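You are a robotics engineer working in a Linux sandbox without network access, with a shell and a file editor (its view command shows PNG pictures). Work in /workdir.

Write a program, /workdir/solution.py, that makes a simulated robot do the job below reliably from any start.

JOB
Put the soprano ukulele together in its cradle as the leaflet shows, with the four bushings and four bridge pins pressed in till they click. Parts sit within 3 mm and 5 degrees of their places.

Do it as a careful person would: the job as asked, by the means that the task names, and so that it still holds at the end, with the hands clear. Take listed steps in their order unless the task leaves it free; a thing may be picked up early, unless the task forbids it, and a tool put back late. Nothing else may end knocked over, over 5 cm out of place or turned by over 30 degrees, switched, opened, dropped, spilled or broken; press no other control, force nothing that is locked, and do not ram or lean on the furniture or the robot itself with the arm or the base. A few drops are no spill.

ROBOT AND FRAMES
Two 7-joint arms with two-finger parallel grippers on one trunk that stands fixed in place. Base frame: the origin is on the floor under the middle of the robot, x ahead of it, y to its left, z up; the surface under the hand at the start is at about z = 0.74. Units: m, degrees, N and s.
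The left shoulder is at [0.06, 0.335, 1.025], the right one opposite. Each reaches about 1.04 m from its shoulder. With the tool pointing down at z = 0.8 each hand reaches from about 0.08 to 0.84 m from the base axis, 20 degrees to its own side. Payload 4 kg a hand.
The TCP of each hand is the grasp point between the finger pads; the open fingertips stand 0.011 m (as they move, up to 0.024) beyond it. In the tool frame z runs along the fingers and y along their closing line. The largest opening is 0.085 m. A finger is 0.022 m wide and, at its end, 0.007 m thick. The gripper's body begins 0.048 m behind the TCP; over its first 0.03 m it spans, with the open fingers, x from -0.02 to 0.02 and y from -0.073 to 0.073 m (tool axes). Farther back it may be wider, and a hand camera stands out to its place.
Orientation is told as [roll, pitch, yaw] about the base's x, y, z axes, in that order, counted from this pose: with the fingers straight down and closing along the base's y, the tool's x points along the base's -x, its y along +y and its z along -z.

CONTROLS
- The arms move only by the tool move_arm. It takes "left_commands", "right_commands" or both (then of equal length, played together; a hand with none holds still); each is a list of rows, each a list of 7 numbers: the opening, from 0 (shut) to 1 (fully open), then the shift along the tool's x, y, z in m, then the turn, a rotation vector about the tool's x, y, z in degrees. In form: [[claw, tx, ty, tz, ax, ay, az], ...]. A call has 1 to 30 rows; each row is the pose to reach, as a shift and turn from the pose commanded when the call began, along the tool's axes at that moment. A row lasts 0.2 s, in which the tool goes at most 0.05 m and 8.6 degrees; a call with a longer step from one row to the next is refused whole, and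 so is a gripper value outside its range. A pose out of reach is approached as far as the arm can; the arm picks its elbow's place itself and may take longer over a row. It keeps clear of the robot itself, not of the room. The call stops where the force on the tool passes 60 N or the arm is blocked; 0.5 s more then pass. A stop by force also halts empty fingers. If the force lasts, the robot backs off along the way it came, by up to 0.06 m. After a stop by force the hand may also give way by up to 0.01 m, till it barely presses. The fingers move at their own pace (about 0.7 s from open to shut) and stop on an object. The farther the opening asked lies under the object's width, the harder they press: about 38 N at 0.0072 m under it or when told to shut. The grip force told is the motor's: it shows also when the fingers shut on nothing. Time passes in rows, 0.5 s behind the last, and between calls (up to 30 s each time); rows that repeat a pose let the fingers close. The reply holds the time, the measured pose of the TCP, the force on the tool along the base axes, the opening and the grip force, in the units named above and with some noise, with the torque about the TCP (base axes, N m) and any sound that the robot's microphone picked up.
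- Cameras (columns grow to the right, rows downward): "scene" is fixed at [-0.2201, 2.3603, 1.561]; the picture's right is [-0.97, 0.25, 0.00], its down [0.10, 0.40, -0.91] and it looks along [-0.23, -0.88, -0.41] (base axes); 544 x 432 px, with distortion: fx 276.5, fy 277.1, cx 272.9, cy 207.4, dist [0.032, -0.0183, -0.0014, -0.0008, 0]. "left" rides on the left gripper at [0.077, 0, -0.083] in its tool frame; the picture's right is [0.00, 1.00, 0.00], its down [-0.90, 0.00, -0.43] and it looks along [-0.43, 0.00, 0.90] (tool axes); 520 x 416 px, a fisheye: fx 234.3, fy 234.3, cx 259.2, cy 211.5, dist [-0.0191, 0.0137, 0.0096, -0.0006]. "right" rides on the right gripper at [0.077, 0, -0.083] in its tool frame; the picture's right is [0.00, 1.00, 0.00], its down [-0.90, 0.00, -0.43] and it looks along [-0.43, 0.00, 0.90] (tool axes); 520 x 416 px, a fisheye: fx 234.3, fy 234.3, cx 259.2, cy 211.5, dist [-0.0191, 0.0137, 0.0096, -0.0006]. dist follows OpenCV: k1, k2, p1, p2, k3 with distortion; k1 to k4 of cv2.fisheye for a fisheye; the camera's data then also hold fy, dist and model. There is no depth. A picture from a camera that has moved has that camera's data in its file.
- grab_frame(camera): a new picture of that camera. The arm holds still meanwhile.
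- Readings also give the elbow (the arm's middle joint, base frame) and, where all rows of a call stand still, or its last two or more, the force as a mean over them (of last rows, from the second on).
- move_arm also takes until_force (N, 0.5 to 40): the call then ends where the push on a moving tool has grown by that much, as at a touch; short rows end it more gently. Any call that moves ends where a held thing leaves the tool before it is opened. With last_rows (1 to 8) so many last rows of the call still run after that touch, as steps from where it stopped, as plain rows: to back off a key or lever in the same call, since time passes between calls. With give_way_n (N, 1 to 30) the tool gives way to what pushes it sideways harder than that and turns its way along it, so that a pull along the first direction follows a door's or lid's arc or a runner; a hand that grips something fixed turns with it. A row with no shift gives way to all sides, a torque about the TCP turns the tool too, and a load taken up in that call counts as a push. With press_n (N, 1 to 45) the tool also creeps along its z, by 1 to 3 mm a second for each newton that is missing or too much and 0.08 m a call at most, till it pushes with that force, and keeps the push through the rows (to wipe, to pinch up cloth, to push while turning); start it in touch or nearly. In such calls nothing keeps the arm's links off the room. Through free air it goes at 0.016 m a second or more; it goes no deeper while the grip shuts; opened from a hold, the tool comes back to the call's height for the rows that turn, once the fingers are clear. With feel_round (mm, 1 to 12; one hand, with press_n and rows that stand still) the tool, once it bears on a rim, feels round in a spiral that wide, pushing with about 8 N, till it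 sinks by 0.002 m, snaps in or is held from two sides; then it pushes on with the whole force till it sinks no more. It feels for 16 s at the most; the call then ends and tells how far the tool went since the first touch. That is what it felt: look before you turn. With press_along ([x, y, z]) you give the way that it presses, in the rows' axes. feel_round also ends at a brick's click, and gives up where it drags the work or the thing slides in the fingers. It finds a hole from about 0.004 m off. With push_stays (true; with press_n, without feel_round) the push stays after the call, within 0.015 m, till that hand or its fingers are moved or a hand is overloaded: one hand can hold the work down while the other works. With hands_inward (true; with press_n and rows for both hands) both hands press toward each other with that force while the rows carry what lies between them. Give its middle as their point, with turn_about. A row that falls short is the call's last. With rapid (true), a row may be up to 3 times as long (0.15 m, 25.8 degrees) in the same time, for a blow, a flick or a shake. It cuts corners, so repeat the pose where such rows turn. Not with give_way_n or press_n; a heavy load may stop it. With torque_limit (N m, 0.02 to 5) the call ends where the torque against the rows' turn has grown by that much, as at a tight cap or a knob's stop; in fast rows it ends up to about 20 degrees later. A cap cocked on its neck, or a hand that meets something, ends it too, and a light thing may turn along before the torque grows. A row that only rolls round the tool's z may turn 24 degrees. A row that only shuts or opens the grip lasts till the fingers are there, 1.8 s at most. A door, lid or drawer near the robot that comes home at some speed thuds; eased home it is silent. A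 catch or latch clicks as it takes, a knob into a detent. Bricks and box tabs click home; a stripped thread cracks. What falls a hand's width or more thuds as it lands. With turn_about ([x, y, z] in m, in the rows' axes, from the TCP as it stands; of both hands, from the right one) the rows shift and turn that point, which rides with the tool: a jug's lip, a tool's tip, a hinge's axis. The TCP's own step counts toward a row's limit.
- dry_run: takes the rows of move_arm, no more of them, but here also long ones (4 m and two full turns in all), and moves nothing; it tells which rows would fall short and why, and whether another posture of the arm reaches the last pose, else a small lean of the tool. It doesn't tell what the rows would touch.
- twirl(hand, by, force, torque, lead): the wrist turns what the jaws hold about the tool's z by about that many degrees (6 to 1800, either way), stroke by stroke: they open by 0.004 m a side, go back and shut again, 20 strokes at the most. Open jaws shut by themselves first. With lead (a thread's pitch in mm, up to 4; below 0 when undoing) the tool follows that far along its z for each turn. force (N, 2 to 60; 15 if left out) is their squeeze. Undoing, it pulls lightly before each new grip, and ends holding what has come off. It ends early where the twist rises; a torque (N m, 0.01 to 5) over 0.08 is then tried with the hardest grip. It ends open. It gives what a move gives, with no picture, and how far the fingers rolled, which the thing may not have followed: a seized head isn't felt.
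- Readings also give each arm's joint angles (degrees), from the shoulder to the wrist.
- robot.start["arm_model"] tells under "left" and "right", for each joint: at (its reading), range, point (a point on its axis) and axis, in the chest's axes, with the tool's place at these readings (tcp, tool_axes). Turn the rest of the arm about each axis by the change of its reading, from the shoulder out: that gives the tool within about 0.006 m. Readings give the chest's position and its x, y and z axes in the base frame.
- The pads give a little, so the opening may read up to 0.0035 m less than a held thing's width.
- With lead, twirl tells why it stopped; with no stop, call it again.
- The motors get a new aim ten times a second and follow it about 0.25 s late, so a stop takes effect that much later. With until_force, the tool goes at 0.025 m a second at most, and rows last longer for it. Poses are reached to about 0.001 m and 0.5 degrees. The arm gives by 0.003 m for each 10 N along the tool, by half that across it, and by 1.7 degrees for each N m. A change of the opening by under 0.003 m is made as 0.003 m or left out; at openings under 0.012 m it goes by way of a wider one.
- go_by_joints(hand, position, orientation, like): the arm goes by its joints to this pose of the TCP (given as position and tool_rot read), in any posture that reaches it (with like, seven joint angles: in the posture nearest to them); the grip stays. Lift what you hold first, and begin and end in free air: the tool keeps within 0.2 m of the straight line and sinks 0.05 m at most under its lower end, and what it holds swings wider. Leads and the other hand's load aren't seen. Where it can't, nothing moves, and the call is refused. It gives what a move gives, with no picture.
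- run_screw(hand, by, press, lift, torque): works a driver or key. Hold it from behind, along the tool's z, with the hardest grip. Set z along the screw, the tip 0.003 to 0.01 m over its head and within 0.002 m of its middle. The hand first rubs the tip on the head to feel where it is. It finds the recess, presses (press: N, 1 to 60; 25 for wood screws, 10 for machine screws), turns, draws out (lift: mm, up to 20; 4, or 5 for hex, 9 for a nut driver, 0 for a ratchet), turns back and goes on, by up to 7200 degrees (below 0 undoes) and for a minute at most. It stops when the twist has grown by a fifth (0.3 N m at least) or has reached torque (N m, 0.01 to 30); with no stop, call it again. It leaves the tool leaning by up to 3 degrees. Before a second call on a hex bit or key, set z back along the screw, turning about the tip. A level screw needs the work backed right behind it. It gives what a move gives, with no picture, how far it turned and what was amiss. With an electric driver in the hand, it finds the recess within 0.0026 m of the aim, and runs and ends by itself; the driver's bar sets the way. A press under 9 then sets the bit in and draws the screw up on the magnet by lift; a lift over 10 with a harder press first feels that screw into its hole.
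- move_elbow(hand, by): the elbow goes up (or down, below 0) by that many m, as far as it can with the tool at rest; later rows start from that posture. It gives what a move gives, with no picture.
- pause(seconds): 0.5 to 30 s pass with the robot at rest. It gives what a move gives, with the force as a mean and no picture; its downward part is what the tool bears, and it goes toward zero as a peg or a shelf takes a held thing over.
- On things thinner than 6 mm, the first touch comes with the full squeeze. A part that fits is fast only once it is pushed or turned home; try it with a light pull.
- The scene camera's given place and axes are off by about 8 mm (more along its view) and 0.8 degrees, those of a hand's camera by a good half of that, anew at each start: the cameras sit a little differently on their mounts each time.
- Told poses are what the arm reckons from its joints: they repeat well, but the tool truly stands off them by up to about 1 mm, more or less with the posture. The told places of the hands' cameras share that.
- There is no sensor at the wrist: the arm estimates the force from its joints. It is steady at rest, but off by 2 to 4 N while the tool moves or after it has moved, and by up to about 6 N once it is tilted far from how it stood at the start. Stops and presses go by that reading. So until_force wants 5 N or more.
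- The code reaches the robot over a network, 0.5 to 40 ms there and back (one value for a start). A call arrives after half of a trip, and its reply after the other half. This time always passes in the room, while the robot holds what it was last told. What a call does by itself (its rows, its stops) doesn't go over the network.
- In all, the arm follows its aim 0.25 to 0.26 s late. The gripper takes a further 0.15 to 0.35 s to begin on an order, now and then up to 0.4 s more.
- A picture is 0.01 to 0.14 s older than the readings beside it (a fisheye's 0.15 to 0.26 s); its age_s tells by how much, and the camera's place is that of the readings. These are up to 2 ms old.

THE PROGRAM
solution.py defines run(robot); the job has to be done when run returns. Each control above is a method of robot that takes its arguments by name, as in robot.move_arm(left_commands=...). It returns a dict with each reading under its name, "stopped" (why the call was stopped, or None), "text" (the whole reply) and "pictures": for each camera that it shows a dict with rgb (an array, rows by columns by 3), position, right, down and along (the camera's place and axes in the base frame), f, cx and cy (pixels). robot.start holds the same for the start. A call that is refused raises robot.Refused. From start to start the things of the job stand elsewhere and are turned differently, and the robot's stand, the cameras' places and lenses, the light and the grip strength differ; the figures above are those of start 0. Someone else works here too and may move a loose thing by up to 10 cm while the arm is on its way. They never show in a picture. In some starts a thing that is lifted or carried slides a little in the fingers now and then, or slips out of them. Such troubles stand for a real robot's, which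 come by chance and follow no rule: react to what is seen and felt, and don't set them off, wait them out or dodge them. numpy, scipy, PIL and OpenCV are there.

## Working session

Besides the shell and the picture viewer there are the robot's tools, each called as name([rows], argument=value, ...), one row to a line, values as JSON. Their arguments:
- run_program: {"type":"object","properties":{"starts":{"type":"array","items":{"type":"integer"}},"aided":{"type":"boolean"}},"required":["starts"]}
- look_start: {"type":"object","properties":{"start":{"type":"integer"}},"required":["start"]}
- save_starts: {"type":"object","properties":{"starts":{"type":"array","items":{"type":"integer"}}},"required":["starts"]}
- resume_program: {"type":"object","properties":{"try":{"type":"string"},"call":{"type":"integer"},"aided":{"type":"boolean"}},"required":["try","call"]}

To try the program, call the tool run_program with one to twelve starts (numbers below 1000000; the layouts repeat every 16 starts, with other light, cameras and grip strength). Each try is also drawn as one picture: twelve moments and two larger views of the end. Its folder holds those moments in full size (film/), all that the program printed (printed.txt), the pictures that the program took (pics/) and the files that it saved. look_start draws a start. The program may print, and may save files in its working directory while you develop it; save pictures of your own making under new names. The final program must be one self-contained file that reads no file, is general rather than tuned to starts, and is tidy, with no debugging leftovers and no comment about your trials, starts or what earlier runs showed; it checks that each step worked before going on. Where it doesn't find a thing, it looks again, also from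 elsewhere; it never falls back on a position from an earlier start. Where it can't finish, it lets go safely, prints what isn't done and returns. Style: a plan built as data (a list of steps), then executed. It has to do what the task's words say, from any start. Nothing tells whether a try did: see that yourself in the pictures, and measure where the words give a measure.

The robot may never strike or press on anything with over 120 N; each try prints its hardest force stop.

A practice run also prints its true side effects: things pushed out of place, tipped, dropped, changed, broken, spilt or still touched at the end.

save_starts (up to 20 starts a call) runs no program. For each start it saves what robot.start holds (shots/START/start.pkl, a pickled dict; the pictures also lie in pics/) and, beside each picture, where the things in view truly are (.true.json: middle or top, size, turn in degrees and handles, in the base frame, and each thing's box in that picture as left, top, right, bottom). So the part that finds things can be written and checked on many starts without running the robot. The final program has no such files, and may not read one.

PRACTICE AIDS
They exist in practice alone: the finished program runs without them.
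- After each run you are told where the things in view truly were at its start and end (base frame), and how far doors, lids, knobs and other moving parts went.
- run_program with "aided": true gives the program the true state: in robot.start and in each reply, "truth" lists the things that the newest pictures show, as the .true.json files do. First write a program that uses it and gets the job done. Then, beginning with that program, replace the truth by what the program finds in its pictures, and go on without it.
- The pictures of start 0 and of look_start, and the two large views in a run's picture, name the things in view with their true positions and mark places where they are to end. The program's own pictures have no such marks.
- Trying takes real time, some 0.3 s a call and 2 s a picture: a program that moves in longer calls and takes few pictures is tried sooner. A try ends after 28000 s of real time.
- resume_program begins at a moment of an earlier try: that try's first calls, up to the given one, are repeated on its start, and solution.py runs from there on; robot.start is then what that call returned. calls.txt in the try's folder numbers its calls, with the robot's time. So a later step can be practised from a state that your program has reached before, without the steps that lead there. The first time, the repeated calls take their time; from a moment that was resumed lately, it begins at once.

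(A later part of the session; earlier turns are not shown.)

```bash
cd /workdir && cat src/60_work.py
```

```text
# ---------------------------------------------------------------- taking and fitting parts

@dataclass(eq=False)
class Joint:
    """A place that a part goes to."""
    name: str
    kind: Kind
    base: Kind
    landmarks: Shape        # what shows of the base when the part's turn comes
    seat: np.ndarray        # the part's pose in the base's frame
    entry: float            # how high over its seat the part meets its guides
    guided: float           # under this height its guides have surely taken it
    lookout: tuple = (0, 0, 22)     # where, from its entry, it is held for a first look
    drop: float = np.inf    # so they have if it gets this far under the highest rim that it has rested on
    release: float = -2.0   # how far down the fingers take it
    push_at: float = 0.0    # the y on the part at which it is pressed home
    clicks: bool = False    # whether it has to be pressed in till it clicks
    part: Part = None


# Where each hand turns parts over: x, y, z in the body's frame, and the yaw of the tool.
STAGES = {"left": (0, 138, 0, 90), "right": (0, -198.5, 5, 180)}

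PITCHES = (0, 30, -25, 48, 65)      # of the tool, for getting at a part beside something

# part: its pose, spun to suit the grip; proper: whether it can be fitted or turned over with that grip;
# way: how it is dragged, if the fingers are only set on it
Grip = namedtuple("Grip", "tool width opening part proper way", defaults=(False, None))


def upright_grip(kind, place):
    x, y, z, yaw = kind.grip
    return above(place @ turn(X, -kind.tip), x, y, z + fingertip(kind.width), yaw)


def reachable_grip(hand, kind, place, goal):
    """The tool's pose for taking a part, leaned as far as needed, and whether it then also reaches a goal.

    The higher pad still reaches the usual depth.
    """
    here, there, pivot = upright_grip(kind, place), upright_grip(kind, goal), Z * fingertip(kind.width)
    lean = inv(here) @ hand.leaning(here, pivot)
    for_both = inv(there) @ hand.leaning(there @ lean, pivot, pitching=100) if kind in (NECKS, FRETBOARDS) else lean
    reaches = hand.arm.stretch(here @ for_both) < 718
    lean = for_both if reaches else lean
    pitch, roll = abs(lean[2, :2])
    return pose((kind.width / 2 * roll - 11 * pitch) * here[:3, 2]) @ here @ lean, reaches


def proper_grips(hand, part, goal):
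    """The grips with which a part can be fitted or turned over, the handiest first."""
    kind, grips = part.kind, []
    spins = [0] if kind.tip else range(0, 360, kind.period or 30)
    level = part.pose if kind.period or kind.tip else part.pose @ turn(Z, -heading(part.pose[:, 0]))
    places = sorted((level @ turn(Z, spin) for spin in spins), key=lambda T: -upright_grip(kind, T)[0, 0])
    for place, slide in product(places, kind.slides if kind.long else [shift()]):
        tool, reaches = reachable_grip(hand, kind, place @ slide @ slide, goal @ slide @ slide)
        grips += [Grip(tool, kind.width, kind.width + play, place, reaches) for play in (12, 6)]
    return grips


def pitched(frame, point, pitch, opening):
    """The tool pitched over, with its fingertips at a point of a level frame: if steeply, with their lowest edge."""
    edge = 9 * np.sign(pitch) if abs(pitch) > 20 else 0
    return above(frame, *point) @ turn(Y, pitch) @ shift(edge, 0, -fingertip(opening))


def round_about(part, step):
    """Level frames at a part's middle, or a pin's ball: (degrees off its axes, frame, its bulk there)."""
    for yaw in range(0, 360, step):
        frame = pose(part.pose[:3, 3] if part.kind is PINS else part.middle) @ turn(Z, heading(part.pose[:, 0]) + yaw)
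        yield min(yaw % 90, -yaw % 90), frame, apply(inv(frame) @ part.pose, part.kind.shape.bulk)


def rough_grips(part):
    """Grips that only serve to get a part away from something, the firmest first."""
    grips = []
    for pitch, (skew, frame, bulk) in product(PITCHES, round_about(part, 90 if part.kind.period else 15)):
        end = max(bulk[:, 0].max() + (-4 if pitch else 6), 1) if part.kind.period else 1 if pitch else 9.5
        places = list(np.linspace(-end, end, 3 + 2 * int(end / 10) + 4 * (pitch == 0)))
        if part.kind is PINS and np.ptp(bulk[:, 1]) < 8:
            places += [along * np.sign(bulk[:, 0].mean()) for along in ((2,) if pitch else (11, 14, 17, 20))]
        for x in places:
            near = bulk[abs(bulk[:, 0] - x) < 11]
            if len(near) and np.ptp(near[:, 1]) < (14 if part.kind is PINS and pitch else 75):
                low, high = near.min(0), near.max(0)
                shoulder = min(near[abs(near[:, 1] - side) < 2, 2].max() for side in (low[1], high[1]))
                width, depth = high[1] - low[1], max(low[2] + (1.5 if pitch else 0.5), shoulder - 12)
                tool = pitched(frame, (x, (low[1] + high[1]) / 2, depth), pitch, width)
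                looseness = abs(pitch) / 40 + skew / 45 + 1.2 * min(abs(x) / end, 1.3) ** 2
                grips.append((looseness, Grip(tool, width, width + 6, part.pose)))
    return [grip for _, grip in sorted(grips, key=lambda item: item[0])]


def drags(part, relief):
    """Ways to draw a part out of a corner with the shut fingertips set on it, those toward the most room first."""
    bulk, shares = apply(part.pose, part.kind.shape.bulk), np.linspace(0, 1, 6)[:, None]
    span = (-65, 65) if part.kind.long else (-40, 40)
    surroundings = Plot(pose(part.middle), span, span, 4).points
    ways = [way for way in (25 * frame[:3, 0] for _, frame, _ in round_about(part, 15))
            if (relief.gap(bulk + (shares * way)[:, None]) > min(relief.gap(bulk), 0) - 1.5).all()]
    for way in sorted(ways, key=lambda way: relief.under(surroundings + way).mean())[:6]:
        for pitch, (_, frame, points) in product((0, 12, -12, *PITCHES[1:]), round_about(part, 30)):
            steep, top = abs(pitch) > 20, points[points[:, 2] > points[:, 2].max() - 1.5]
            ends = (top[:, 0].min(), top[:, 0].max()) + np.array([-1, 1]) * (-3 if steep else 5)
            for x in (np.mean(ends), *ends):
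                near = top[abs(top[:, 0] - x) < (4 if steep else 11)]
                if len(near):
                    tool = pitched(frame, (x, near[:, 1].mean(), near[:, 2].max() + 1.5 * steep), pitch, 0)
                    if all(relief.leaves_room(pose(step) @ tool, 0, 0.5) for step in shares * way):
                        yield Grip(tool, 0, 0, part.pose, way=way)


def squared(kind, held):
    """A part's pose in the tool's frame once the pads have centred it and squared it up; a broad one keeps its list."""
    tip = shift(z=fingertip(kind.width))
    upright = upright_grip(kind, np.eye(4)) @ tip
    kept = (1, 0, 1, kind.width > 20, 1, 0)
    return tip @ inv(upright @ nudge(as_six(inv(upright) @ inv(held) @ tip) * kept))


def upended(kind, held):
    """A flat part's pose in the tool's frame once the pads have stood it on its edge."""
    face, middle = held[:3, 2], apply(held, kind.shape.middle)
    return shift(y=-middle[1]) @ about(middle, toward(face, Y if face[1] > 0 else -Y)) @ held


def slid(hand):
    """How much deeper than usual a held pin sits between the fingers."""
    return hand.held[0, 3] - PINS.grip[1] if hand.load.kind is PINS else 0


def levelled(part):
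    """A part's pose were it turned about its middle to lie flat."""
    up = max(((part.pose @ turn(X, -tip))[:3, 2] for tip in part.kind.lyings), key=lambda axis: axis[2])
    return about(part.middle, toward(up, Z)) @ part.pose


def place_anew(part, views):
    """Finds a part in some close pictures; unless they clearly say otherwise, it is taken to lie flat."""
    kind, flat = part.kind, levelled(part)
    spread = [3, 3, kind.height_doubt if len(views) > 1 else 0.4, 0.3, 0.3, 5]
    seen = best_fit(views, kind.shape, flat, kind.slides, spread)
    if part.sureness < 1 and kind.period and (len(views) > 1 or kind.long):
        free = best_fit(views, kind.shape, part.pose, kind.slides[:3], [3, 3, 2, 5, 5, 5])
        note("free", kind.name, free, flat)
        if free.score > seen.score + 0.07:
            seen = free
    note("examine", kind.name, seen, part.pose)
    if seen.scores[0] < 0.8 * kind.least or seen.scores[-1] < 0.5 * kind.least:
        raise Doubtful("it is not where it was seen")
    part.pose = seen.pose


def recognise(part, views):
    """Decides from some close pictures which way up and which way round a part lies."""
    fits = []
    for form in part.kind.forms:
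        spins = (0, 180) if form.period == 360 and not form.long else (0,)
        if abs(form.shape.middle[2] - part.kind.shape.middle[2]) < 0.1:
            for spin in spins:
                seen = fit(views, form.shape, part.pose @ turn(Z, spin), [1, 1, 0.4, 0.3, 0.3, 3], (3, 2, 2))
                fits.append((seen._replace(score=seen.score - 0.05 * bool(spin)), form))
    seen, part.kind = likeliest(views, fits)
    part.pose = seen.pose


def misfit(part, seat):
    """How far a part is from a pose: across and up in millimetres, and in degrees."""
    off = inv(seat) @ part.pose
    way = apply(off, part.kind.shape.middle) - part.kind.shape.middle
    period = part.kind.period
    spin = (roll_of(off) + period / 2) % period - period / 2 if period else 0
    return norm(way[:2]), way[2], np.hypot(angle_between(off[:3, 2], Z), spin)


class Work(Bench):
    """The assembly, one part at a time."""

    def __init__(self, robot):
        super().__init__(robot)
        self.body = None
        self.done = []                  # the joints that have their parts
        self.failed = []                # poses of the tool at which a grip came to nothing
        self.goal = np.eye(4)           # where the part in hand is to be carried
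        self.bias = {}                  # for each kind, how far from the first try the last part went in

    def base_of(self, joint):
        if self.body is None:
            self.body = Part(BODIES, self.board, fitted=True)
        return next(part for part in [self.body] + self.parts if part.kind is joint.base)

    def seat_of(self, joint):
        return self.base_of(joint).pose @ joint.seat

    def choose_grip(self, hand, part):
        """The handiest grip that has room and has not failed; if it can be helped, one that keeps the part in sight."""
        relief = self.relief(without=part)

        def failures(grip):
            return sum(np.less(gap_between(grip.tool, tool), (6, 25)).all() for tool in self.failed)

        def options():
            proper = proper_grips(hand, part, self.goal) if hand.side == part.kind.side else []
            for grips in (proper, rough_grips(part)):
                roomy = [grip for grip in grips if relief.leaves_room(grip.tool, grip.opening)
                         and relief.gap(apply(grip.tool, between_pads(grip.opening))) > -2]
                yield from sorted(roomy, key=lambda grip: (
                    not grip.proper, not relief.in_sight((grip.tool @ hand.mount)[:3, 3], part.middle)))
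            yield from drags(part, relief)

        for allowed in range(3):
            for grip in options():
                if failures(grip) == allowed and (grip.proper or hand.arm.reaches(grip.tool)):
                    return grip
        raise Doubtful("there is no room for the fingers beside it")

    def awkwardness(self, hand, part):
        """0 if a hand can take a part to fit it, 1 if only to lay it aside, 2 if it can only drag it, else 3."""
        try:
            grip = self.choose_grip(hand, part)
        except Trouble:
            return 3
        return 0 if grip.proper else 1 if grip.way is None else 2

    def choose(self, joint):
        """The part to go for next, and the hand for that: the one that fits it, unless the other gets at it better."""
        hand = self.hands[joint.kind.side]
        ranks = {part: self.awkwardness(hand, part) for part in self.loose(joint.kind)}
        part = min(ranks, key=lambda part: (part is not joint.part, part.sureness < 0.25, ranks[part]))
        for other in self.hands.values():
            if other is not hand and ranks[part] > 1 and self.awkwardness(other, part) < ranks[part]:
                return part, self.take_hand(other.side)
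        return part, self.take_hand(hand.side)

    def examine(self, hand, part):
        """Looks at a loose part from straight above and from just short of taking it; returns the grip for it."""
        kind, views = part.kind, []
        for back, up in [(60, 35)] if kind is PINS else [(60, 35), (0, 16)]:
            grip = self.choose_grip(hand, part)
            spot = hand.in_reach(shift(z=up) @ grip.tool @ shift(x=-back), 719)
            while not self.relief().leaves_room(shift(z=-6) @ spot, grip.opening):
                spot = hand.in_reach(shift(z=4) @ spot, 719)
            with self.trying(grip):
                if back:
                    hand.travel(spot, self.height(CLEAR), grip.opening)
                else:
                    self.go(hand, spot, grip.opening)
            views += witnesses([hand.look()], part.middle, self.relief(without=part))
            if views:
                if kind is PINS:
                    self.notice_pins(views[0], part.middle)
                place_anew(part, views)
        if part.sureness < 1 and views and len(kind.forms) > 1:
            recognise(part, views)
        return self.choose_grip(hand, part)

    @contextmanager
    def trying(self, grip):
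        """Remembers a grip if what is done for it goes wrong."""
        try:
            yield
        except Trouble:
            self.failed.append(grip.tool)
            raise

    def feel_floor(self, hand, grip):
        """Lowers the open fingers onto what a thin part lies on; returns the grip for that height."""
        growth = fingertip(grip.width) - fingertip(grip.opening)
        rise = shift(z=hand.feel(shift(z=-2 - growth) @ grip.tool) - 1.3)
        if rise[2, 3] > 3.5:
            raise Lost("something is in the way of the fingers")
        note("floor", rise[2, 3], hand.force)
        hand.move(rise @ grip.tool)
        return grip._replace(tool=rise @ grip.tool, part=rise @ grip.part)

    def take(self, hand, part, grip):
        """Grips a part and lifts it off."""
        kind = part.kind
        with self.trying(grip):
            self.go(hand, hand.in_reach(shift(z=14) @ grip.tool, 719), grip.opening)
            if grip.way is not None:
                self.drag(hand, grip)
            if kind.thin:
                grip = self.feel_floor(hand, grip)
            elif hand.lower(grip.tool, 8, pace=4) > 2:
                raise Lost("something is in the way of the fingers")
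            hand.fingers(0)
            note("grip", hand.gap, hand.tool[2, 3] - grip.tool[2, 3], grip.proper, as_six(inv(self.board) @ grip.tool @ DOWN))
            hand.least_gap = 0.45 * kind.width if grip.proper else 1.3
            if hand.gap < hand.least_gap:
                raise Lost("the fingers closed on nothing")
            if grip.proper and abs(hand.gap - kind.width) > 0.3 + kind.width / 4:
< truncated lines 296-394 >
...settle=3)
        face = hand.tool @ hand.held @ about(part.kind.shape.middle, turn(Y, 180))
        taking = upright_grip(FRETBOARDS, face @ shift(y=part.kind.grip[1] - apply(inv(face), hand.tool[:3, 3])[1] + 35))
        other.travel(self.upright(taking @ shift(z=-150)), self.height(CLEAR), 65)
        other.move(taking @ shift(z=-40))
        other.move(taking @ shift(z=3.5), pace=4, until_force=8)
        other.fingers(0)
        note("passed", other.gap, other.force, hand.force, as_six(inv(taking) @ other.tool))
        if other.gap > 30:
            hand.fingers(65)
            part.kind, other.load, other.held, other.least_gap = FRETBOARDS, part, inv(other.tool) @ face, 20
        else:
            other.fingers(65)
        for each in sorted((hand, other), key=lambda each: bool(each.load)):
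            each.move(each.tool @ shift(z=-150))
            each.move(self.upright(each.tool))
            if each.load:
                self.lay_aside(each)
            self.park(each)

    def measure_hold(self, hand, taken, view):
        """Finds in a picture how a part sits in the fingers."""
        kind = hand.load.kind
        pivot = shift(z=fingertip(kind.width))
        starts = [shift(x) for x in (0, 3, -3, 6, -6)]
        spread = [1, 0.3, 0.4, 1, 2, 1] if kind.period == 360 else [1, 0, 0.3, 0, 0.5, 0]
        if kind.long:
            swings = [about((inv(taken) @ pivot)[:3, 3], turn(X, angle)) for angle in (-7, 7, -14, 14, -21, 21)]
            starts = kind.slides[:3] + swings
        if kind is PINS:
            pivot, starts, spread = pose(taken[:3, 3]), [turn(X, tip) for tip in (5, 0, 10)], [1.5, 0.2, 0.15, 0, 4, 1]
        seen = best_fit([view.riding()], kind.in_hand or kind.shape, taken, starts, spread, (4, 3, 2, 2), pivot)
        note("hold", kind.name, seen._replace(pose=hand.tool @ seen.pose), hand.tool @ taken, hand.tool @ pivot)
        hand.held = seen.pose if seen.score > 0.25 else taken

    def bare(self, part, views):
        """Some pictures, less the parts that have been fitted on top of one."""
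        later = [other for other in self.parts if other.fitted and other.pose[2, 3] > part.pose[2, 3] + 2]
        return [view.behind([s for other in later for s in other.kind.shape.solids_at(other.pose)]) for view in views]

    def measure_base(self, joint, views, covered=False):
        """Finds anew where a joint's base lies, and tells whether it showed; what has been fitted moves with it."""
        base = self.base_of(joint)
        level = self.height(sum(done.seat[2, 3] for done in self.done if done.part is base))
        guess = shift(*base.pose[:2, 3], base.pose[2, 3] if covered else level) @ turn(Z, heading(base.pose[:, 0]))
        seen = fit(self.bare(base, views), joint.landmarks, guess, [1.5, 1.5, 0.1 if covered else 0.7, 0.1, 0.1, 0.5])
        note("base", joint.base.name, seen, guess, self.seat_of(joint))
        if seen.score < 0.3:
            return False
        base.pose = seen.pose
        for done in self.done:
            if done.base is joint.base is not BODIES:
                done.part.pose = self.seat_of(done)
        return True

    def tool_at(self, hand, joint, height):
        """The tool's pose when the held part is at a height over its seat."""
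        return self.seat_of(joint) @ shift(z=height) @ inv(hand.held)

    def line_up(self, hand, joint, taken):
        """Brings the held part just over its place, and measures both until the pictures ask for no more change."""
        kind, lookout = joint.kind, self.goal @ inv(hand.held)
        if hand.tool[2, 2] < -0.7:
            self.go(hand, self.upright(lookout) if kind is PINS else lookout)
        if max(gap_between(hand.aim, lookout)) > 3:
            hand.move(lookout, settle=3)
        first = hand.look()
        self.measure_hold(hand, taken, first)
        if kind is PINS and (not -3 < slid(hand) < 1.6 or self.tool_at(hand, joint, 0)[2, 2] > 0.1):
            raise Trouble("it has slid in the fingers")
        hand.move(self.tool_at(hand, joint, joint.entry + 16))
        for _ in range(3):
            hand.poise(self.tool_at(hand, joint, joint.entry + (9 if kind is PINS else 6)), pace=4, until_force=8)
            entry, latest = self.tool_at(hand, joint, joint.entry), hand.look()
            if kind is not PINS:        # a pin's point does not show against the bridge
                self.measure_hold(hand, taken, latest)
            if not self.measure_base(joint, [view.behind(kind.shape.solids_at(view.tool @ hand.held))
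                                             for view in (first, latest)]):
                raise Trouble(f"the {joint.base.name} is not where it was")
            if max(gap_between(entry, self.tool_at(hand, joint, joint.entry))) < 2.5:
                return

    def insert(self, hand, joint):
        """Lines the held part up with its place, tries lightly here and there till it goes in, and lets it go."""
        taken, hand.clicked = hand.held, False
        for offsets in joint.kind.tries:
            self.line_up(hand, joint, taken)
            release, rim = joint.release + slid(hand), 0
            for x, y, spin in np.add(offsets, self.bias.get(joint.kind, 0)):
                seated = self.seat_of(joint) @ shift(x, y) @ turn(Z, spin) @ inv(hand.held)
                hand.poise(shift(z=joint.entry + 2) @ seated, pace=4)
                note("poised", as_six(inv(shift(z=joint.entry + 2) @ seated) @ hand.tool), hand.elbow)
                high = hand.lower(shift(z=release) @ seated, 6) + release
                note("lowered", x, y, spin, high, hand.force, as_six(inv(seated) @ hand.tool))
                if joint.clicks and release + 1.2 < high < joint.entry - 2:
                    high = hand.lower(at_height(hand.tool, seated[2, 3] + release), 9) + release
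                    note("again", high, hand.force, as_six(inv(seated) @ hand.tool))
                rim = max(rim, min(high, joint.entry + 1))
                if high < max(joint.guided, rim - joint.drop):
                    if joint.kind is PINS:      # the fingers have to open above its neighbour
                        hand.move(at_height(hand.tool, seated[2, 3] + release + 3.3), pace=4)
                        note("raised", hand.tool[2, 3] - seated[2, 3])
                    joint.part, hand.load.pose = hand.load, hand.tool @ hand.held
                    self.bias[joint.kind] = np.clip(np.subtract((x, y, spin), offsets[0]), -0.8, 0.8)
                    hand.fingers(joint.kind.width + 7)
                    hand.rise(22)
                    return
                hand.move(at_height(hand.aim, seated[2, 3] + joint.entry + 3), pace=4, settle=0, until_force=8)
        raise Trouble("it does not go in")

    def upright(self, tool):
        """A pose that is pitched over, pitched back till the tool points down, a little higher."""
        return shift(z=25) @ pose(tool[:3, 3]) @ turn(Z, heading(tool[:3, 1]) - 90) @ DOWN

    def over_seat(self, joint, z):
        """The tool pointing down at a height over the spot at which a part is pressed."""
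        frame = self.base_of(joint).pose @ pose(joint.seat[:3, 3])
        return above(frame, 0, joint.push_at, z, joint.kind.grip[3])

    def touch(self, hand, joint):
        """Sets the fingertips on a part, close astride a tuner's post; returns their pose were it home."""
        opening = 6 if joint.kind is BUSHINGS else 0
        home = self.over_seat(joint, (3.7 if joint.kind is PINS else 0) + fingertip(opening))
        home = hand.leaning(home, Z * fingertip(opening), 712)
        hand.travel(shift(z=20) @ home, hand.tool[2, 3], 2 * opening)
        if opening:
            hand.lower(shift(z=3.5) @ home, 6, pace=4)
            hand.fingers(opening)
            note("astride", hand.tool[2, 3] - home[2, 3], hand.gap, hand.force, hand.reply[hand.side + "_grip_force"])
        hand.lower(shift(z=-4.5) @ home, 6, pace=2)
        note("touch", hand.tool[2, 3] - home[2, 3], hand.gap, hand.force)
        if hand.tool[2, 3] < home[2, 3] - 2.3:
            raise Lost("it is not in its place")
        return home

    def press(self, hand, home, forces):
        """Presses on what the fingers touch, ever harder until it clicks; tells whether it did."""
        for force in forces:
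            high = hand.lower(shift(z=-20) @ home, force, pace=1) - 20
            note("pushed", force, high, hand.gap, hand.force, hand.reply[hand.side + "_grip_force"], hand.clicked)
            hand.move(hand.tool)
            if hand.clicked:
                break
        if hand.opening:
            hand.fingers(20)
        hand.rise(22)
        return hand.clicked

    def look_at_place(self, hand, joint):
        """Two pictures of a part's place, from which its base is measured anew."""
        views = []
        for back in (0, 60):
            spot = hand.in_reach(self.over_seat(joint, 45) @ shift(x=-back), 712)
            hand.travel(spot, spot[2, 3], 70)
            views.append(hand.look())
        self.measure_base(joint, [view.behind(joint.kind.shape.solids_at(joint.part.pose)) for view in views],
                          joint.kind is not PINS)
        return views

    def inspect(self, joint, views):
        """Finds a part at its place in some pictures; returns its misfit."""
        kind, seat, views = joint.kind, self.seat_of(joint), self.bare(joint.part, views)
        seen = fit(views, kind.shape, seat, [1.5, 1.5, 3, 2, 2, 2])
        note("inspect", kind.name, seen, seat)
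        if any(fit([view], kind.shape, seen.pose, [0.5, 0.5, 0, 0, 0, 0], NEAR).score < 0.5 * kind.least for view in views):
            raise Lost("it does not show in its place")
        joint.part.pose = seen.pose
        return misfit(joint.part, seat)

    def settle_in(self, hand, joint):
        """Checks a part that was let go in its place, and presses it down if it stands proud."""
        for force in (14, 25, None):
            across, up, angle = self.inspect(joint, self.look_at_place(hand, joint))
            note("misfit", across, up, angle)
            if across < 2 and abs(up) < (1.5 if force == 14 else 2.7) and angle < 3:
                return
            if force is None or across > 3.5 or angle > 15:
                raise Trouble("it does not sit in its place")
            self.press(hand, self.touch(hand, joint), [force])

    def click_in(self, hand, joint):
        """Presses a part that was let go in its place until it clicks."""
        if joint.kind is PINS:
            hand.move(self.upright(hand.tool))
        for _ in range(3):
            self.look_at_place(hand, joint)
            if self.press(hand, self.touch(hand, joint), (26, 33, 40)):
                return
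        raise Stuck("it does not click")

    def fetch(self, hand, part):
        """Takes a part, and tells whether it can be fitted; if not, it is moved to a free place or turned over."""
        grip = self.examine(hand, part)
        self.take(hand, part, grip)
        if not grip.proper:
            self.lay_aside(hand)
        elif part.kind.righted:
            (self.hand_over if part.kind.long else self.turn_over)(hand)
        return hand.load is part

    def let_go(self, hand):
        """Leaves a hand empty, pointing down and clear of the work."""
        if not hand.load:
            hand.fingers(hand.gap + 6)
        hand.rise(25)
        if hand.tool[2, 2] > -0.7:
            hand.move(self.upright(hand.tool))
        if hand.load:
            self.lay_aside(hand)

    def recover(self, hand, part, trouble):
        """Empties the hand after a mishap with a part, and looks for the part if it is gone."""
        if isinstance(trouble, Stuck):
            raise trouble
        print(f"The {part.kind.name}: {trouble}.")
        note("TROUBLE", as_six(inv(self.board) @ hand.tool))
        point = hand.tool[:3, 3]
        try:
            self.let_go(hand)
        except Lost as slip:
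            return self.recover(hand, part, slip)
        if isinstance(trouble, Doubtful):
            self.doubts.append(part)
            point = part.middle
        if isinstance(trouble, Lost):
            self.parts.remove(part)
            self.search_near(part.kind, point)

    def assemble(self, joint):
        """Fits a part, starting anew whenever something goes wrong."""
        self.goal = self.seat_of(joint) @ shift(z=joint.entry) @ shift(*joint.lookout)
        for _ in range(16):
            self.locate(joint.kind)
            part, hand = self.choose(joint)
            try:
                if self.fetch(hand, part):
                    self.insert(hand, joint)
                    (self.click_in if joint.clicks else self.settle_in)(hand, joint)
                    part.pose, part.fitted = self.seat_of(joint), True
                    self.done.append(joint)
                    return
            except Trouble as trouble:
                self.recover(hand, part, trouble)
        raise Trouble("it went wrong every time")

    def make_way(self, joint):
        """Moves the pins that could not be got at once the part of a joint is in its place."""
        fitted = Part(joint.kind, self.seat_of(joint))
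        for _ in range(6):
            pins = [pin for pin in self.loose(PINS) if (abs(apply(inv(fitted.pose), pin.middle)[:2] + (0, 145)) < (60, 155)).all()]
            if not pins:
                return
            hand = self.take_hand(PINS.side)
            try:
                self.take(hand, pins[0], self.examine(hand, pins[0]))
                self.lay_aside(hand, [fitted])
            except Trouble as trouble:
                self.recover(hand, pins[0], trouble)

    def sits(self, joint, views):
        """Whether some pictures show a part within the bounds of its place."""
        try:
            across, up, angle = self.inspect(joint, views)
        except Lost:
            return False
        note("misfit", across, up, angle)
        return np.hypot(across, up) < 3 and angle < 5

    def check(self, *joints):
        """Looks whether some parts that lie close together still sit in their places, and mends what it can."""
        hand = self.take_hand(joints[0].kind.side)
        hand.rise(30)
        views = self.look_at_place(hand, joints[0])
        for joint in [joint for joint in joints if not self.sits(joint, views)]:
            try:
                self.settle_in(hand, joint)
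            except Trouble as trouble:
                if joint.kind not in (NUTS, SADDLES):
                    raise Stuck(f"{joint.name} has left its place") from None
                self.done.remove(joint)
                joint.part.fitted = False
                self.recover(hand, joint.part, trouble)
                self.assemble(joint)

    def stand_clear(self):
        """Empties both hands and takes them away from the work."""
        for hand in self.hands.values() if self.board is not None else ():
            self.let_go(hand)
            self.park(hand)
```

```bash
cd /workdir && sed -n 294,396p src/60_work.py
```

```text
                raise Lost("the fingers closed on nothing")
            if grip.proper and abs(hand.gap - kind.width) > 0.3 + kind.width / 4:
                raise Doubtful("what the fingers closed on is not as wide as it")
        part.pose, held = grip.part, inv(hand.tool) @ grip.part
        if kind.long and hand.gap < 10:
            held = upended(kind, held)
        hand.load, hand.held = part, squared(kind, held) if grip.proper else held
        hand.rise(12, pace=4, until_force=12)
        if hand.reply["stopped"]:
            hand.move(grip.tool)
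            hand.fingers(grip.opening)
            raise Lost("it does not come away")

    def drag(self, hand, grip):
        """Sets the shut fingertips on a part and draws it along."""
        high = hand.feel(shift(z=-4) @ grip.tool)
        hand.move(shift(z=-1.5) @ hand.tool, gain=0)
        note("drag", high - 4, hand.force, grip.way, as_six(inv(self.board) @ grip.tool @ DOWN))
        hand.move(pose(grip.way) @ hand.aim, pace=4, until_force=15, gain=0)
        note("dragged", hand.force, as_six(inv(self.board) @ hand.tool @ DOWN))
        raise Lost("it had to be drawn out of a corner")

    def glide(self, hand, target):
        """Goes to over a pose of the tool, keeping low over all that is on the way."""
        relief, points = self.relief(without=hand.load), hand_underside(max(hand.gap, hand.opening))
        if hand.load:
            points = np.vstack([points, apply(hand.held, hand.load.kind.shape.bulk)])
        path = [hand.aim] + hand.way_to(target, pace=25)
        needs = [max(T[2, 3], T[2, 3] + 10 - min(relief.gap(apply(V, points)) for V in np.linspace(T, U, 4)))
                 if relief.covers(T[:3, 3]) else max(T[2, 3], self.height(CLEAR))
                 for T, U in zip(path, path[1:] + path[-1:])]
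        rows = np.arange(len(path))
        heights = (needs - 25 * np.maximum(abs(rows - rows[:, None] + 0.5) - 1.5, 0)).max(1)
        path = [hand.in_reach(at_height(T, height), 719) for T, height in zip(path, heights)]
        hand.follow(hand.way_to(path[0]) + path[1:])

    def go(self, hand, target, opening=0):
        """Takes a hand and its load to a pose of the tool; a long part is turned only once it is there."""
        hand.opening = opening
        if hand.load and hand.load.kind.long and gap_between(hand.tool, target)[1] > 30:
            self.glide(hand, pose(target[:3, 3], hand.tool[:3, :3]))
        if norm((target - hand.aim)[:2, 3]) > 3 or gap_between(hand.aim, target)[1] > 3:
            self.glide(hand, target)
        hand.travel(target, hand.aim[2, 3])

    def free_place(self, hand, opening, keep_clear):
        """The tool's pose for setting its load on the nearest free stretch of the workboard or the table, if any."""
        part = replace(hand.load, pose=hand.tool @ hand.held)
        righting = as_six(inv(hand.tool) @ levelled(part) @ inv(hand.held))
        here = hand.tool @ nudge(righting * 25 / max(norm(righting[3:]), 25))
        if part.kind.long:
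            here = about(here[:3, 3], turn(Z, 90 - heading(part.pose[:, 1]) % 180)) @ here
        corners, fingers, spread = (apply(here, points) - here[:3, 3] for points in (
            apply(hand.held, part.kind.shape.corners), hand_underside(opening), hand_underside(85)))
        bottom = min(corners[:, 2].min(), fingers[:, 2].min())
        spare = shift(z=2 + max(bottom - spread[:, 2].min(), 0))
        relief = Relief(self.board, [other for other in self.parts if other is not hand.load] + list(keep_clear))
        spots = Plot(self.board, (-230, 130), (-420, 400), 10).points.reshape(-1, 3)
        arms = (hand.arm, self.hands[part.kind.side].arm)
        for margin in (30, 15, 5):
            patch = Plot(np.eye(4), *zip(corners.min(0)[:2] - margin, corners.max(0)[:2] + margin), 3).points
            for spot in spots[np.argsort(norm(spots - here[:3, 3]))]:
                floor = relief.under(patch + spot)
                target = at_height(pose(spot, here[:3, :3]), floor.max() - bottom)
                if (np.ptp(floor) < 1 and floor.max() < self.height(BOARD + 1) and relief.covers(patch + spot).all()
                        and relief.leaves_room(spare @ target, 85) and max(arm.stretch(target) for arm in arms) < 712):
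                    return target
        return at_height(here, relief.under(patch + here[:3, 3]).max() - bottom)

    def lay_aside(self, hand, keep_clear=()):
        """Lays the held part on a free place."""
        part, opening = hand.load, hand.gap + (30 if hand.load.kind.long else 10)
        target = self.free_place(hand, opening, keep_clear)
        self.go(hand, shift(z=10) @ target)
        hand.lower(shift(z=-3) @ target, 6, pace=2)
        part.pose = hand.tool @ hand.held
        hand.fingers(opening)
        hand.rise(25)

    def turn_over(self, hand):
        """Sets the held part down on top of the instrument, a quarter turn nearer to upright."""
        part, stage = hand.load, apply(self.board, STAGES[hand.side][:3])
        tool = above(self.board, 0, 0, 0, STAGES[hand.side][3]) @ turn(Y, 82)
        corners = apply(tool @ hand.held, part.kind.shape.corners)
        tool = pose(stage - np.r_[corners.mean(0)[:2], corners[:, 2].min()]) @ tool
        self.go(hand, self.upright(shift(z=10) @ tool))
        hand.move(shift(z=10) @ tool)
        high = hand.lower(shift(z=-5) @ tool, 6)
        note("set down", high - 5, hand.force, hand.elbow, hand.joints)
        part.kind = part.kind.righted
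        part.pose = pose(stage) @ turn(Z, heading((tool @ hand.held)[:, 0])) @ part.kind.lying(0)
        hand.fingers(hand.gap + 8)
        hand.rise(30)
        hand.move(self.upright(hand.tool))

    def hand_over(self, hand):
        """Passes the upturned fretboard, on end, to the other hand, which lays it down the right way up."""
        part, other = hand.load, self.hands["right"]
        giving = above(shift(430, 0, self.height(150)), 0, 0, 0, 90)
        self.go(hand, giving)
        hand.move(giving @ turn(Y, 90), settle=3)
        face = hand.tool @ hand.held @ about(part.kind.shape.middle, turn(Y, 180))
        taking = upright_grip(FRETBOARDS, face @ shift(y=part.kind.grip[1] - apply(inv(face), hand.tool[:3, 3])[1] + 35))
```

```bash
cd /workdir && python3 dev/dig.py 055_start13 8 45; python3 dev/dig.py 055_start1/ 8 5; grep -n "==== step" runs/055_start13/notes.txt runs/055_start1/notes.txt | tail -8
```

```text
## 055_start13 39
  ==== step 8 fit the fr
  107 grip 40.0 0.0 True [150.3 69.4 -22.6 -14.7 4.5 89.4]
  !  DROPPED.
  S [fretboard [114 46 -37] yaw -0 sure 0.52] truth {(114, 46, -37): (-1, 18)} #25
  B fretboard [114 47 -37] yaw -0 sure 0.52 truth ((114, 46, -37), (-1, 18)) #27
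  129 grip 43.2 0.5 False [114.7 158.5 -22.3 -37.3 37.6 83.8]
  B fretboard [-151 18 -66] yaw -1 sure 0.52 truth ((-151, 16, -66), (-1, 0)) #29
  145 grip 40.0 0.1 True [-151.0 22.5 -45.0 -0.1 0.0 88.5]
  RECOVERED the fretboar
  !  DROPPED.
  S [fretboard [-80 -88 -53] yaw 15 sure 0.44] truth {(-80, -89, -53): (15, 0)} #31
  B fretboard [-80 -88 -53] yaw 15 sure 0.44 truth ((-80, -89, -53), (15, 0)) #33
  165 drag -0.1 [-1.2 -0.2 5.2] [-21.6 -12.4 0 ] [-80.3 -87.8 -25.8 0 -0 14.8 ]
  !  it had to be drawn out of a corner.
  S [fretboard [-102 -96 -54] yaw 16 sure 0.48] truth {(-102, -97, -54): (15, 14)} #35
  B fretboard [-102 -96 -54] yaw 16 sure 0.48 truth ((-102, -97, -54), (15, 14)) #37
  184 grip 40.0 0.2 True [-108.4 -91.8 -34.0 -13.1 -9.7 104.9]
  RECOVERED the fretboar
  !  it does not go in.
  B fretboard [-150 -113 -66] yaw 0 sure 0.48 truth ((-150, -115, -66), (0, 0)) #43
  339 grip 40.0 -0.1 True [-149.8 -108.9 -44.8 -0.2 0.1 89.9]
  !  it does not go in.
  B fretboard [-150 -125 -66] yaw 0 sure 0.48 truth ((-150, -126, -66), (0, 0)) #49
  494 grip 40.0 0.0 True [-149.7 -119.9 -44.9 -0.1 0.0 90.1]
  !  it does not go in.
  B fretboard [-150 -125 -66] yaw -0 sure 0.48 truth ((-150, -127, -66), (0, 0)) #55
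  649 grip 40.0 -0.0 True [-149.7 -120.4 -45.0 0.0 0.1 89.6]
  !  it does not go in.
  B fretboard [-150 -124 -66] yaw -0 sure 0.48 truth ((-150, -126, -66), (0, 0)) #61
  804 grip 40.0 0.7 True [-149.9 -119.9 -45.0 -0.0 -0.0 89.8]
  !  it does not go in.
  B fretboard [-150 -114 -66] yaw 1 sure 0.48 truth ((-150, -116, -66), (0, 0)) #67
  959 grip 40.0 0.4 True [-150.0 -109.9 -45.1 -0.0 0.0 90.3]
  !  it does not go in.
  B fretboard [-150 -124 -66] yaw 0 sure 0.48 truth ((-151, -126, -66), (0, 0)) #73
  1114 grip 40.0 -0.1 True [-150.5 -119.8 -45 -0.2 -0.0 89.9]
  !  it does not go in.
  B fretboard [-149 -126 -66] yaw 0 sure 0.48 truth ((-150, -127, -66), (0, 0)) #79
  1269 grip 40.0 0.0 True [-149.5 -121.0 -44.8 -0.4 0.1 89.9]
runs/055_start1/notes.txt:3:   0    0.0 ==== step 1 tune the left camera real 11
runs/055_start1/notes.txt:6:  19   33.5 ==== step 2 look over the left half of the bench real 31
runs/055_start1/notes.txt:7:  32   52.3 ==== step 3 tune the right camera real 42
runs/055_start1/notes.txt:10:  52   84.2 ==== step 4 look over the right half of the bench real 63
runs/055_start1/notes.txt:11:  65  102.9 ==== step 5 find the parts real 74
runs/055_start1/notes.txt:13:  65  102.9 ==== step 6 make way for the neck real 95
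runs/055_start1/notes.txt:14:  65  102.9 ==== step 7 fit the neck real 95
runs/055_start1/notes.txt:26:  98  152.9 ==== step 8 fit the fretboard real 124
```

```bash
cd /workdir && python3 dev/dig.py 055_start1 8 45 | head -32; awk '$1>=339 && $1<=400' runs/055_start13/notes.txt | grep -v poised | cut -c1-220 | head -40; grep -n "FRETBOARDS = \|FRETBOARDS=" -A8 src/33_kit.py; grep -n "FRETBOARD" src/90_run.py
```

```text
## 055_start1 36
  ==== step 8 fit the fr
  110 grip 40.1 0.1 True [150.0 68.0 -22.9 -15.0 4.5 89.3]
  !  DROPPED.
  S [fretboard [102 46 -41] yaw -4 sure 0.42] truth {(102, 46, -40): (-5, 42)} #25
  B fretboard [102 46 -40] yaw -4 sure 0.42 truth ((102, 46, -40), (-5, 42)) #27
  132 grip 4.8 0.2 False [111.3 157.7 -31.3 -35.9 38.3 80.7]
  B fretboard [-146 47 -47] yaw 2 sure 0.42 truth ((-148, 47, -66), (-8, 0)) #28
  !  it is not where it was seen.
  S [fretboard [-148 48 -67] yaw -9 sure 0.45] truth {(-148, 47, -66): (-8, 0)} #30
  B fretboard [-148 48 -66] yaw -9 sure 0.45 truth ((-148, 47, -66), (-8, 0)) #32
  162 grip 40.1 -0.2 True [-147.3 52.3 -45.4 -0.0 -0.1 81.3]
  RECOVERED the fretboar
  !  DROPPED.
  S [fretboard1 [-113 -92 -59] yaw -2 sure 0.76] truth {(-114, -93, -59): (-1, 159)} #34
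  B fretboard1 [-113 -93 -59] yaw -2 sure 0.76 truth ((-114, -93, -59), (-1, 159)) #36
  183 drag -7.9 [-0.9 -0.8 2.4] [-24.9 0.7 0 ] [-93.2 -63.9 -23.4 -0 -0 -1.7]
  !  it had to be drawn out of a corner.
  S [fretboard1 [-130 -90 -67] yaw -5 sure 0.73] truth {(-130, -90, -66): (-5, 180)} #38
  B fretboard1 [-129 -89 -66] yaw -5 sure 0.73 truth ((-130, -90, -66), (-5, 180)) #40
  203 drag -0.7 [-1.7 0.5 4.4] [-24.9 2.2 0 ] [-129.3 -89.4 -39.4 -0 -0 -5.1 ]
  !  it had to be drawn out of a corner.
  S [fretboard1 [-153 -91 -67] yaw -9 sure 0.78] truth {(-153, -91, -66): (-9, 180)} #42
  B fretboard1 [-153 -91 -67] yaw -9 sure 0.78 truth ((-153, -91, -66), (-9, 180)) #44
  222 grip 40.1 0.1 True [-151.9 -86.6 -45.9 0.2 -0.2 80.9]
  B fretboard [-199 -161 -63] yaw 180 sure 0.78 truth ((-208, -94, -66), (179, 0)) #45
  !  it is not where it was seen.
  S [fretboard [-207 -93 -66] yaw 179 sure 0.42] truth {(-208, -94, -66): (179, 0)} #47
  B fretboard [-207 -93 -66] yaw 179 sure 0.42 truth ((-208, -94, -66), (179, 0)) #49
  269 grip 40.1 0.3 True [-206.7 -97.1 -45.7 -0.2 -0.0 -91.2]
  RECOVERED the fretboar
  !  it does not go in.
 339  490.2 grip 40.00 -0.16 True [-149.84 -108.91  -44.85   -0.23    0.11   89.99]
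 343  494.7 hold fretboard [ 0.35 -0.    0.06 -0.08 -0.2   0.3 ] [0.73] #44
 344  496.3    > left hand out of reach, approached as far as the arm can: row 2 (row 2: joint 4 at its end (1 is at the shoulder); short by 0.007 m and 0.0 degrees)
 346  499.0    > left hand out of reach, approached as far as the arm can: row 1 (row 1: joint 4 at its end (1 is at the shoulder); short by 0.005 m and 1.0 degrees)
 348  500.9    > left hand out of reach, approached as far as the arm can: row 1 (row 1: joint 4 at its end (1 is at the shoulder); short by 0.005 m and 1.0 degrees)
 349  500.9 hold fretboard [ 0.39 -0.06  0.04  0.08 -0.18  0.33] [0.74] #45
 349  500.9 base neck [ 0.1   0.02 -0.89 -0.    0.01  0.01] [0.88 0.  ] #45
 351  503.6    > left hand out of reach, approached as far as the arm can: row 1 (row 1: joint 4 at its end (1 is at the shoulder); short by 0.005 m and 1.0 degrees)
 353  505.5    > left hand out of reach, approached as far as the arm can: row 1 (row 1: joint 4 at its end (1 is at the shoulder); short by 0.005 m and 1.0 degrees)
 354  507.4 lowered 0.00 0.00 0.00 5.52 [-0.7 -1.1  1.5] [-1.9   1.69 -5.52  0.47  0.04 -0.24]
 356  509.0    > left hand out of reach, approached as far as the arm can: row 1 (row 1: joint 4 at its end (1 is at the shoulder); short by 0.003 m and 0.0 degrees)
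 357  509.8    > left hand out of reach, approached as far as the arm can: row 1 (row 1: joint 4 at its end (1 is at the shoulder); short by 0.004 m and 0.0 degrees)
 360  513.4 lowered 1.10 0.00 0.00 5.72 [0.6 0.2 1.6] [-1.5   2.49 -5.72  0.57  0.14  0.36]
 362  515.1    > left hand out of reach, approached as far as the arm can: row 1 (row 1: joint 4 at its end (1 is at the shoulder); short by 0.004 m and 1.0 degrees)
 364  517.0    > left hand out of reach, approached as far as the arm can: row 1 (row 1: joint 4 at its end (1 is at the shoulder); short by 0.004 m and 1.0 degrees)
 366  520.6    > left hand out of reach, approached as far as the arm can: row 6 (row 6: joint 4 at its end (1 is at the shoulder); short by 0.003 m and 1.0 degrees)
 366  520.6 lowered -1.10 0.00 0.00 5.72 [-0.4 -1.   1.2] [-0.49  2.09 -5.72  0.37  0.14 -0.04]
 368  522.0    > left hand out of reach, approached as far as the arm can: row 1 (row 1: joint 4 at its end (1 is at the shoulder); short by 0.003 m and 0.0 degrees)
 371  524.8    > left hand out of reach, approached as far as the arm can: row 1 (row 1: joint 4 at its end (1 is at the shoulder); short by 0.005 m and 1.0 degrees)
 372  526.6 lowered 0.55 0.95 0.00 5.72 [ 0.1 -0.8  2.3] [-1.75  2.15 -5.72  0.27  0.24 -0.04]
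 374  528.2    > left hand out of reach, approached as far as the arm can: row 1 (row 1: joint 4 at its end (1 is at the shoulder); short by 0.005 m and 1.0 degrees)
 376  530.1    > left hand out of reach, approached as far as the arm can: row 1 (row 1: joint 4 at its end (1 is at the shoulder); short by 0.005 m and 1.0 degrees)
 378  532.2    > left hand out of reach, approached as far as the arm can: row 2 (row 2: joint 4 at its end (1 is at the shoulder); short by 0.003 m and 1.0 degrees)
 378  532.2 lowered -0.55 -0.95 0.00 6.02 [-0.5 -0.8  0.4] [-1.15  1.94 -6.02  0.37  0.34 -0.04]
 381  535.0    > left hand out of reach, approached as far as the arm can: row 1 (row 1: joint 4 at its end (1 is at the shoulder); short by 0.004 m and 1.0 degrees)
 383  536.9    > left hand out of reach, approached as far as the arm can: row 1 (row 1: joint 4 at its end (1 is at the shoulder); short by 0.004 m and 1.0 degrees)
 384  538.6 lowered -0.55 0.95 0.00 5.52 [-0.8 -1.9  1. ] [-0.94  1.25 -5.52  0.37  0.14  0.36]
 386  540.5    > left hand out of reach, approached as far as the arm can: row 2 (row 2: joint 4 at its end (1 is at the shoulder); short by 0.005 m and 1.0 degrees)
 387  541.3    > left hand out of reach, approached as far as the arm can: row 1 (row 1: joint 4 at its end (1 is at the shoulder); short by 0.003 m and 1.0 degrees)
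 388  542.0    > left hand out of reach, approached as far as the arm can: row 1 (row 1: joint 4 at its end (1 is at the shoulder); short by 0.004 m and 1.0 degrees)
 389  542.7    > left hand out of reach, approached as far as the arm can: row 1 (row 1: joint 4 at its end (1 is at the shoulder); short by 0.003 m and 1.0 degrees)
 390  544.4 lowered 0.55 -0.95 0.00 5.82 [ 0.5 -1.7  1.8] [-1.65  2.54 -5.82  0.47  0.24  0.16]
 394  548.2 hold fretboard [ 0.34 -0.02  0.06  0.22 -0.36  0.19] [0.75] #46
 395  549.7    > left hand out of reach, approached as far as the arm can: row 2 (row 2: joint 4 at its end (1 is at the shoulder); short by 0.008 m and 0.0 degrees)
 396  551.2    > left hand out of reach, approached as far as the arm can: row 4 (row 4: joint 4 at its end (1 is at the shoulder); short by 0.005 m and 0.0 degrees)
 397  552.0    > left hand out of reach, approached as far as the arm can: row 1 (row 1: joint 4 at its end (1 is at the shoulder); short by 0.003 m and 1.0 degrees)
 400  553.8 hold fretboard [ 0.36 -0.06  0.06  0.35 -0.4   0.22] [0.73] #47
 400  553.8 base neck [ 0.08 -0.15 -0.56  0.    0.01  0.03] [0.88 0.  ] #47
94:FRETBOARDS = Kind("fretboard", "left", 1, FRETBOARD, DARK_BROWN, (0, 110, -4.3, 90), 40.0, [(152, -45.7, -40)],
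95-                  least=0.55, telltale=FRET_WIRES, glints=[prism([(21, y - 1), (21, y + 1)], 1, 0) for y in FRETS])
96-NUTS = Kind("nut", "right", 1, bone_block(34, 4.9, 11), PALE, (0, 0, -4.5, 180), 5.2, [(142, -425.6, -36.3)], period=180,
97-            in_hand=held_bone_block(34, 4.9, 11),
98-            tries=(grid([0], [-0.2, 0.25, -0.65, 0.7, -1.1], [0, 0.9, -0.9], 12),) * 2)
99-BUSHINGS = Kind("bushing", "right", 4, BUSHING, YELLOW, (0, 0, -4.5, 180), 12.3,
100-                [(-53, -390.6, -40.1), (-23, -435.6, -40.1), (7, -390.6, -40.1), (37, -435.6, -40.1)], period=0,
101-                tries=honeycomb(1.1, -0.3, 0, 0))
102-BRIDGES = Kind("bridge", "left", 1, BRIDGE, DARK_BROWN, (0, 0, -6.5, 180), 26.0, [(137, 239.4, -39.1)], least=0.35,
10:        Joint("the fretboard", FRETBOARDS, NECKS, NECK, shift(0, -171.6, 5), entry=5.6, guided=4.5, lookout=beside,
```

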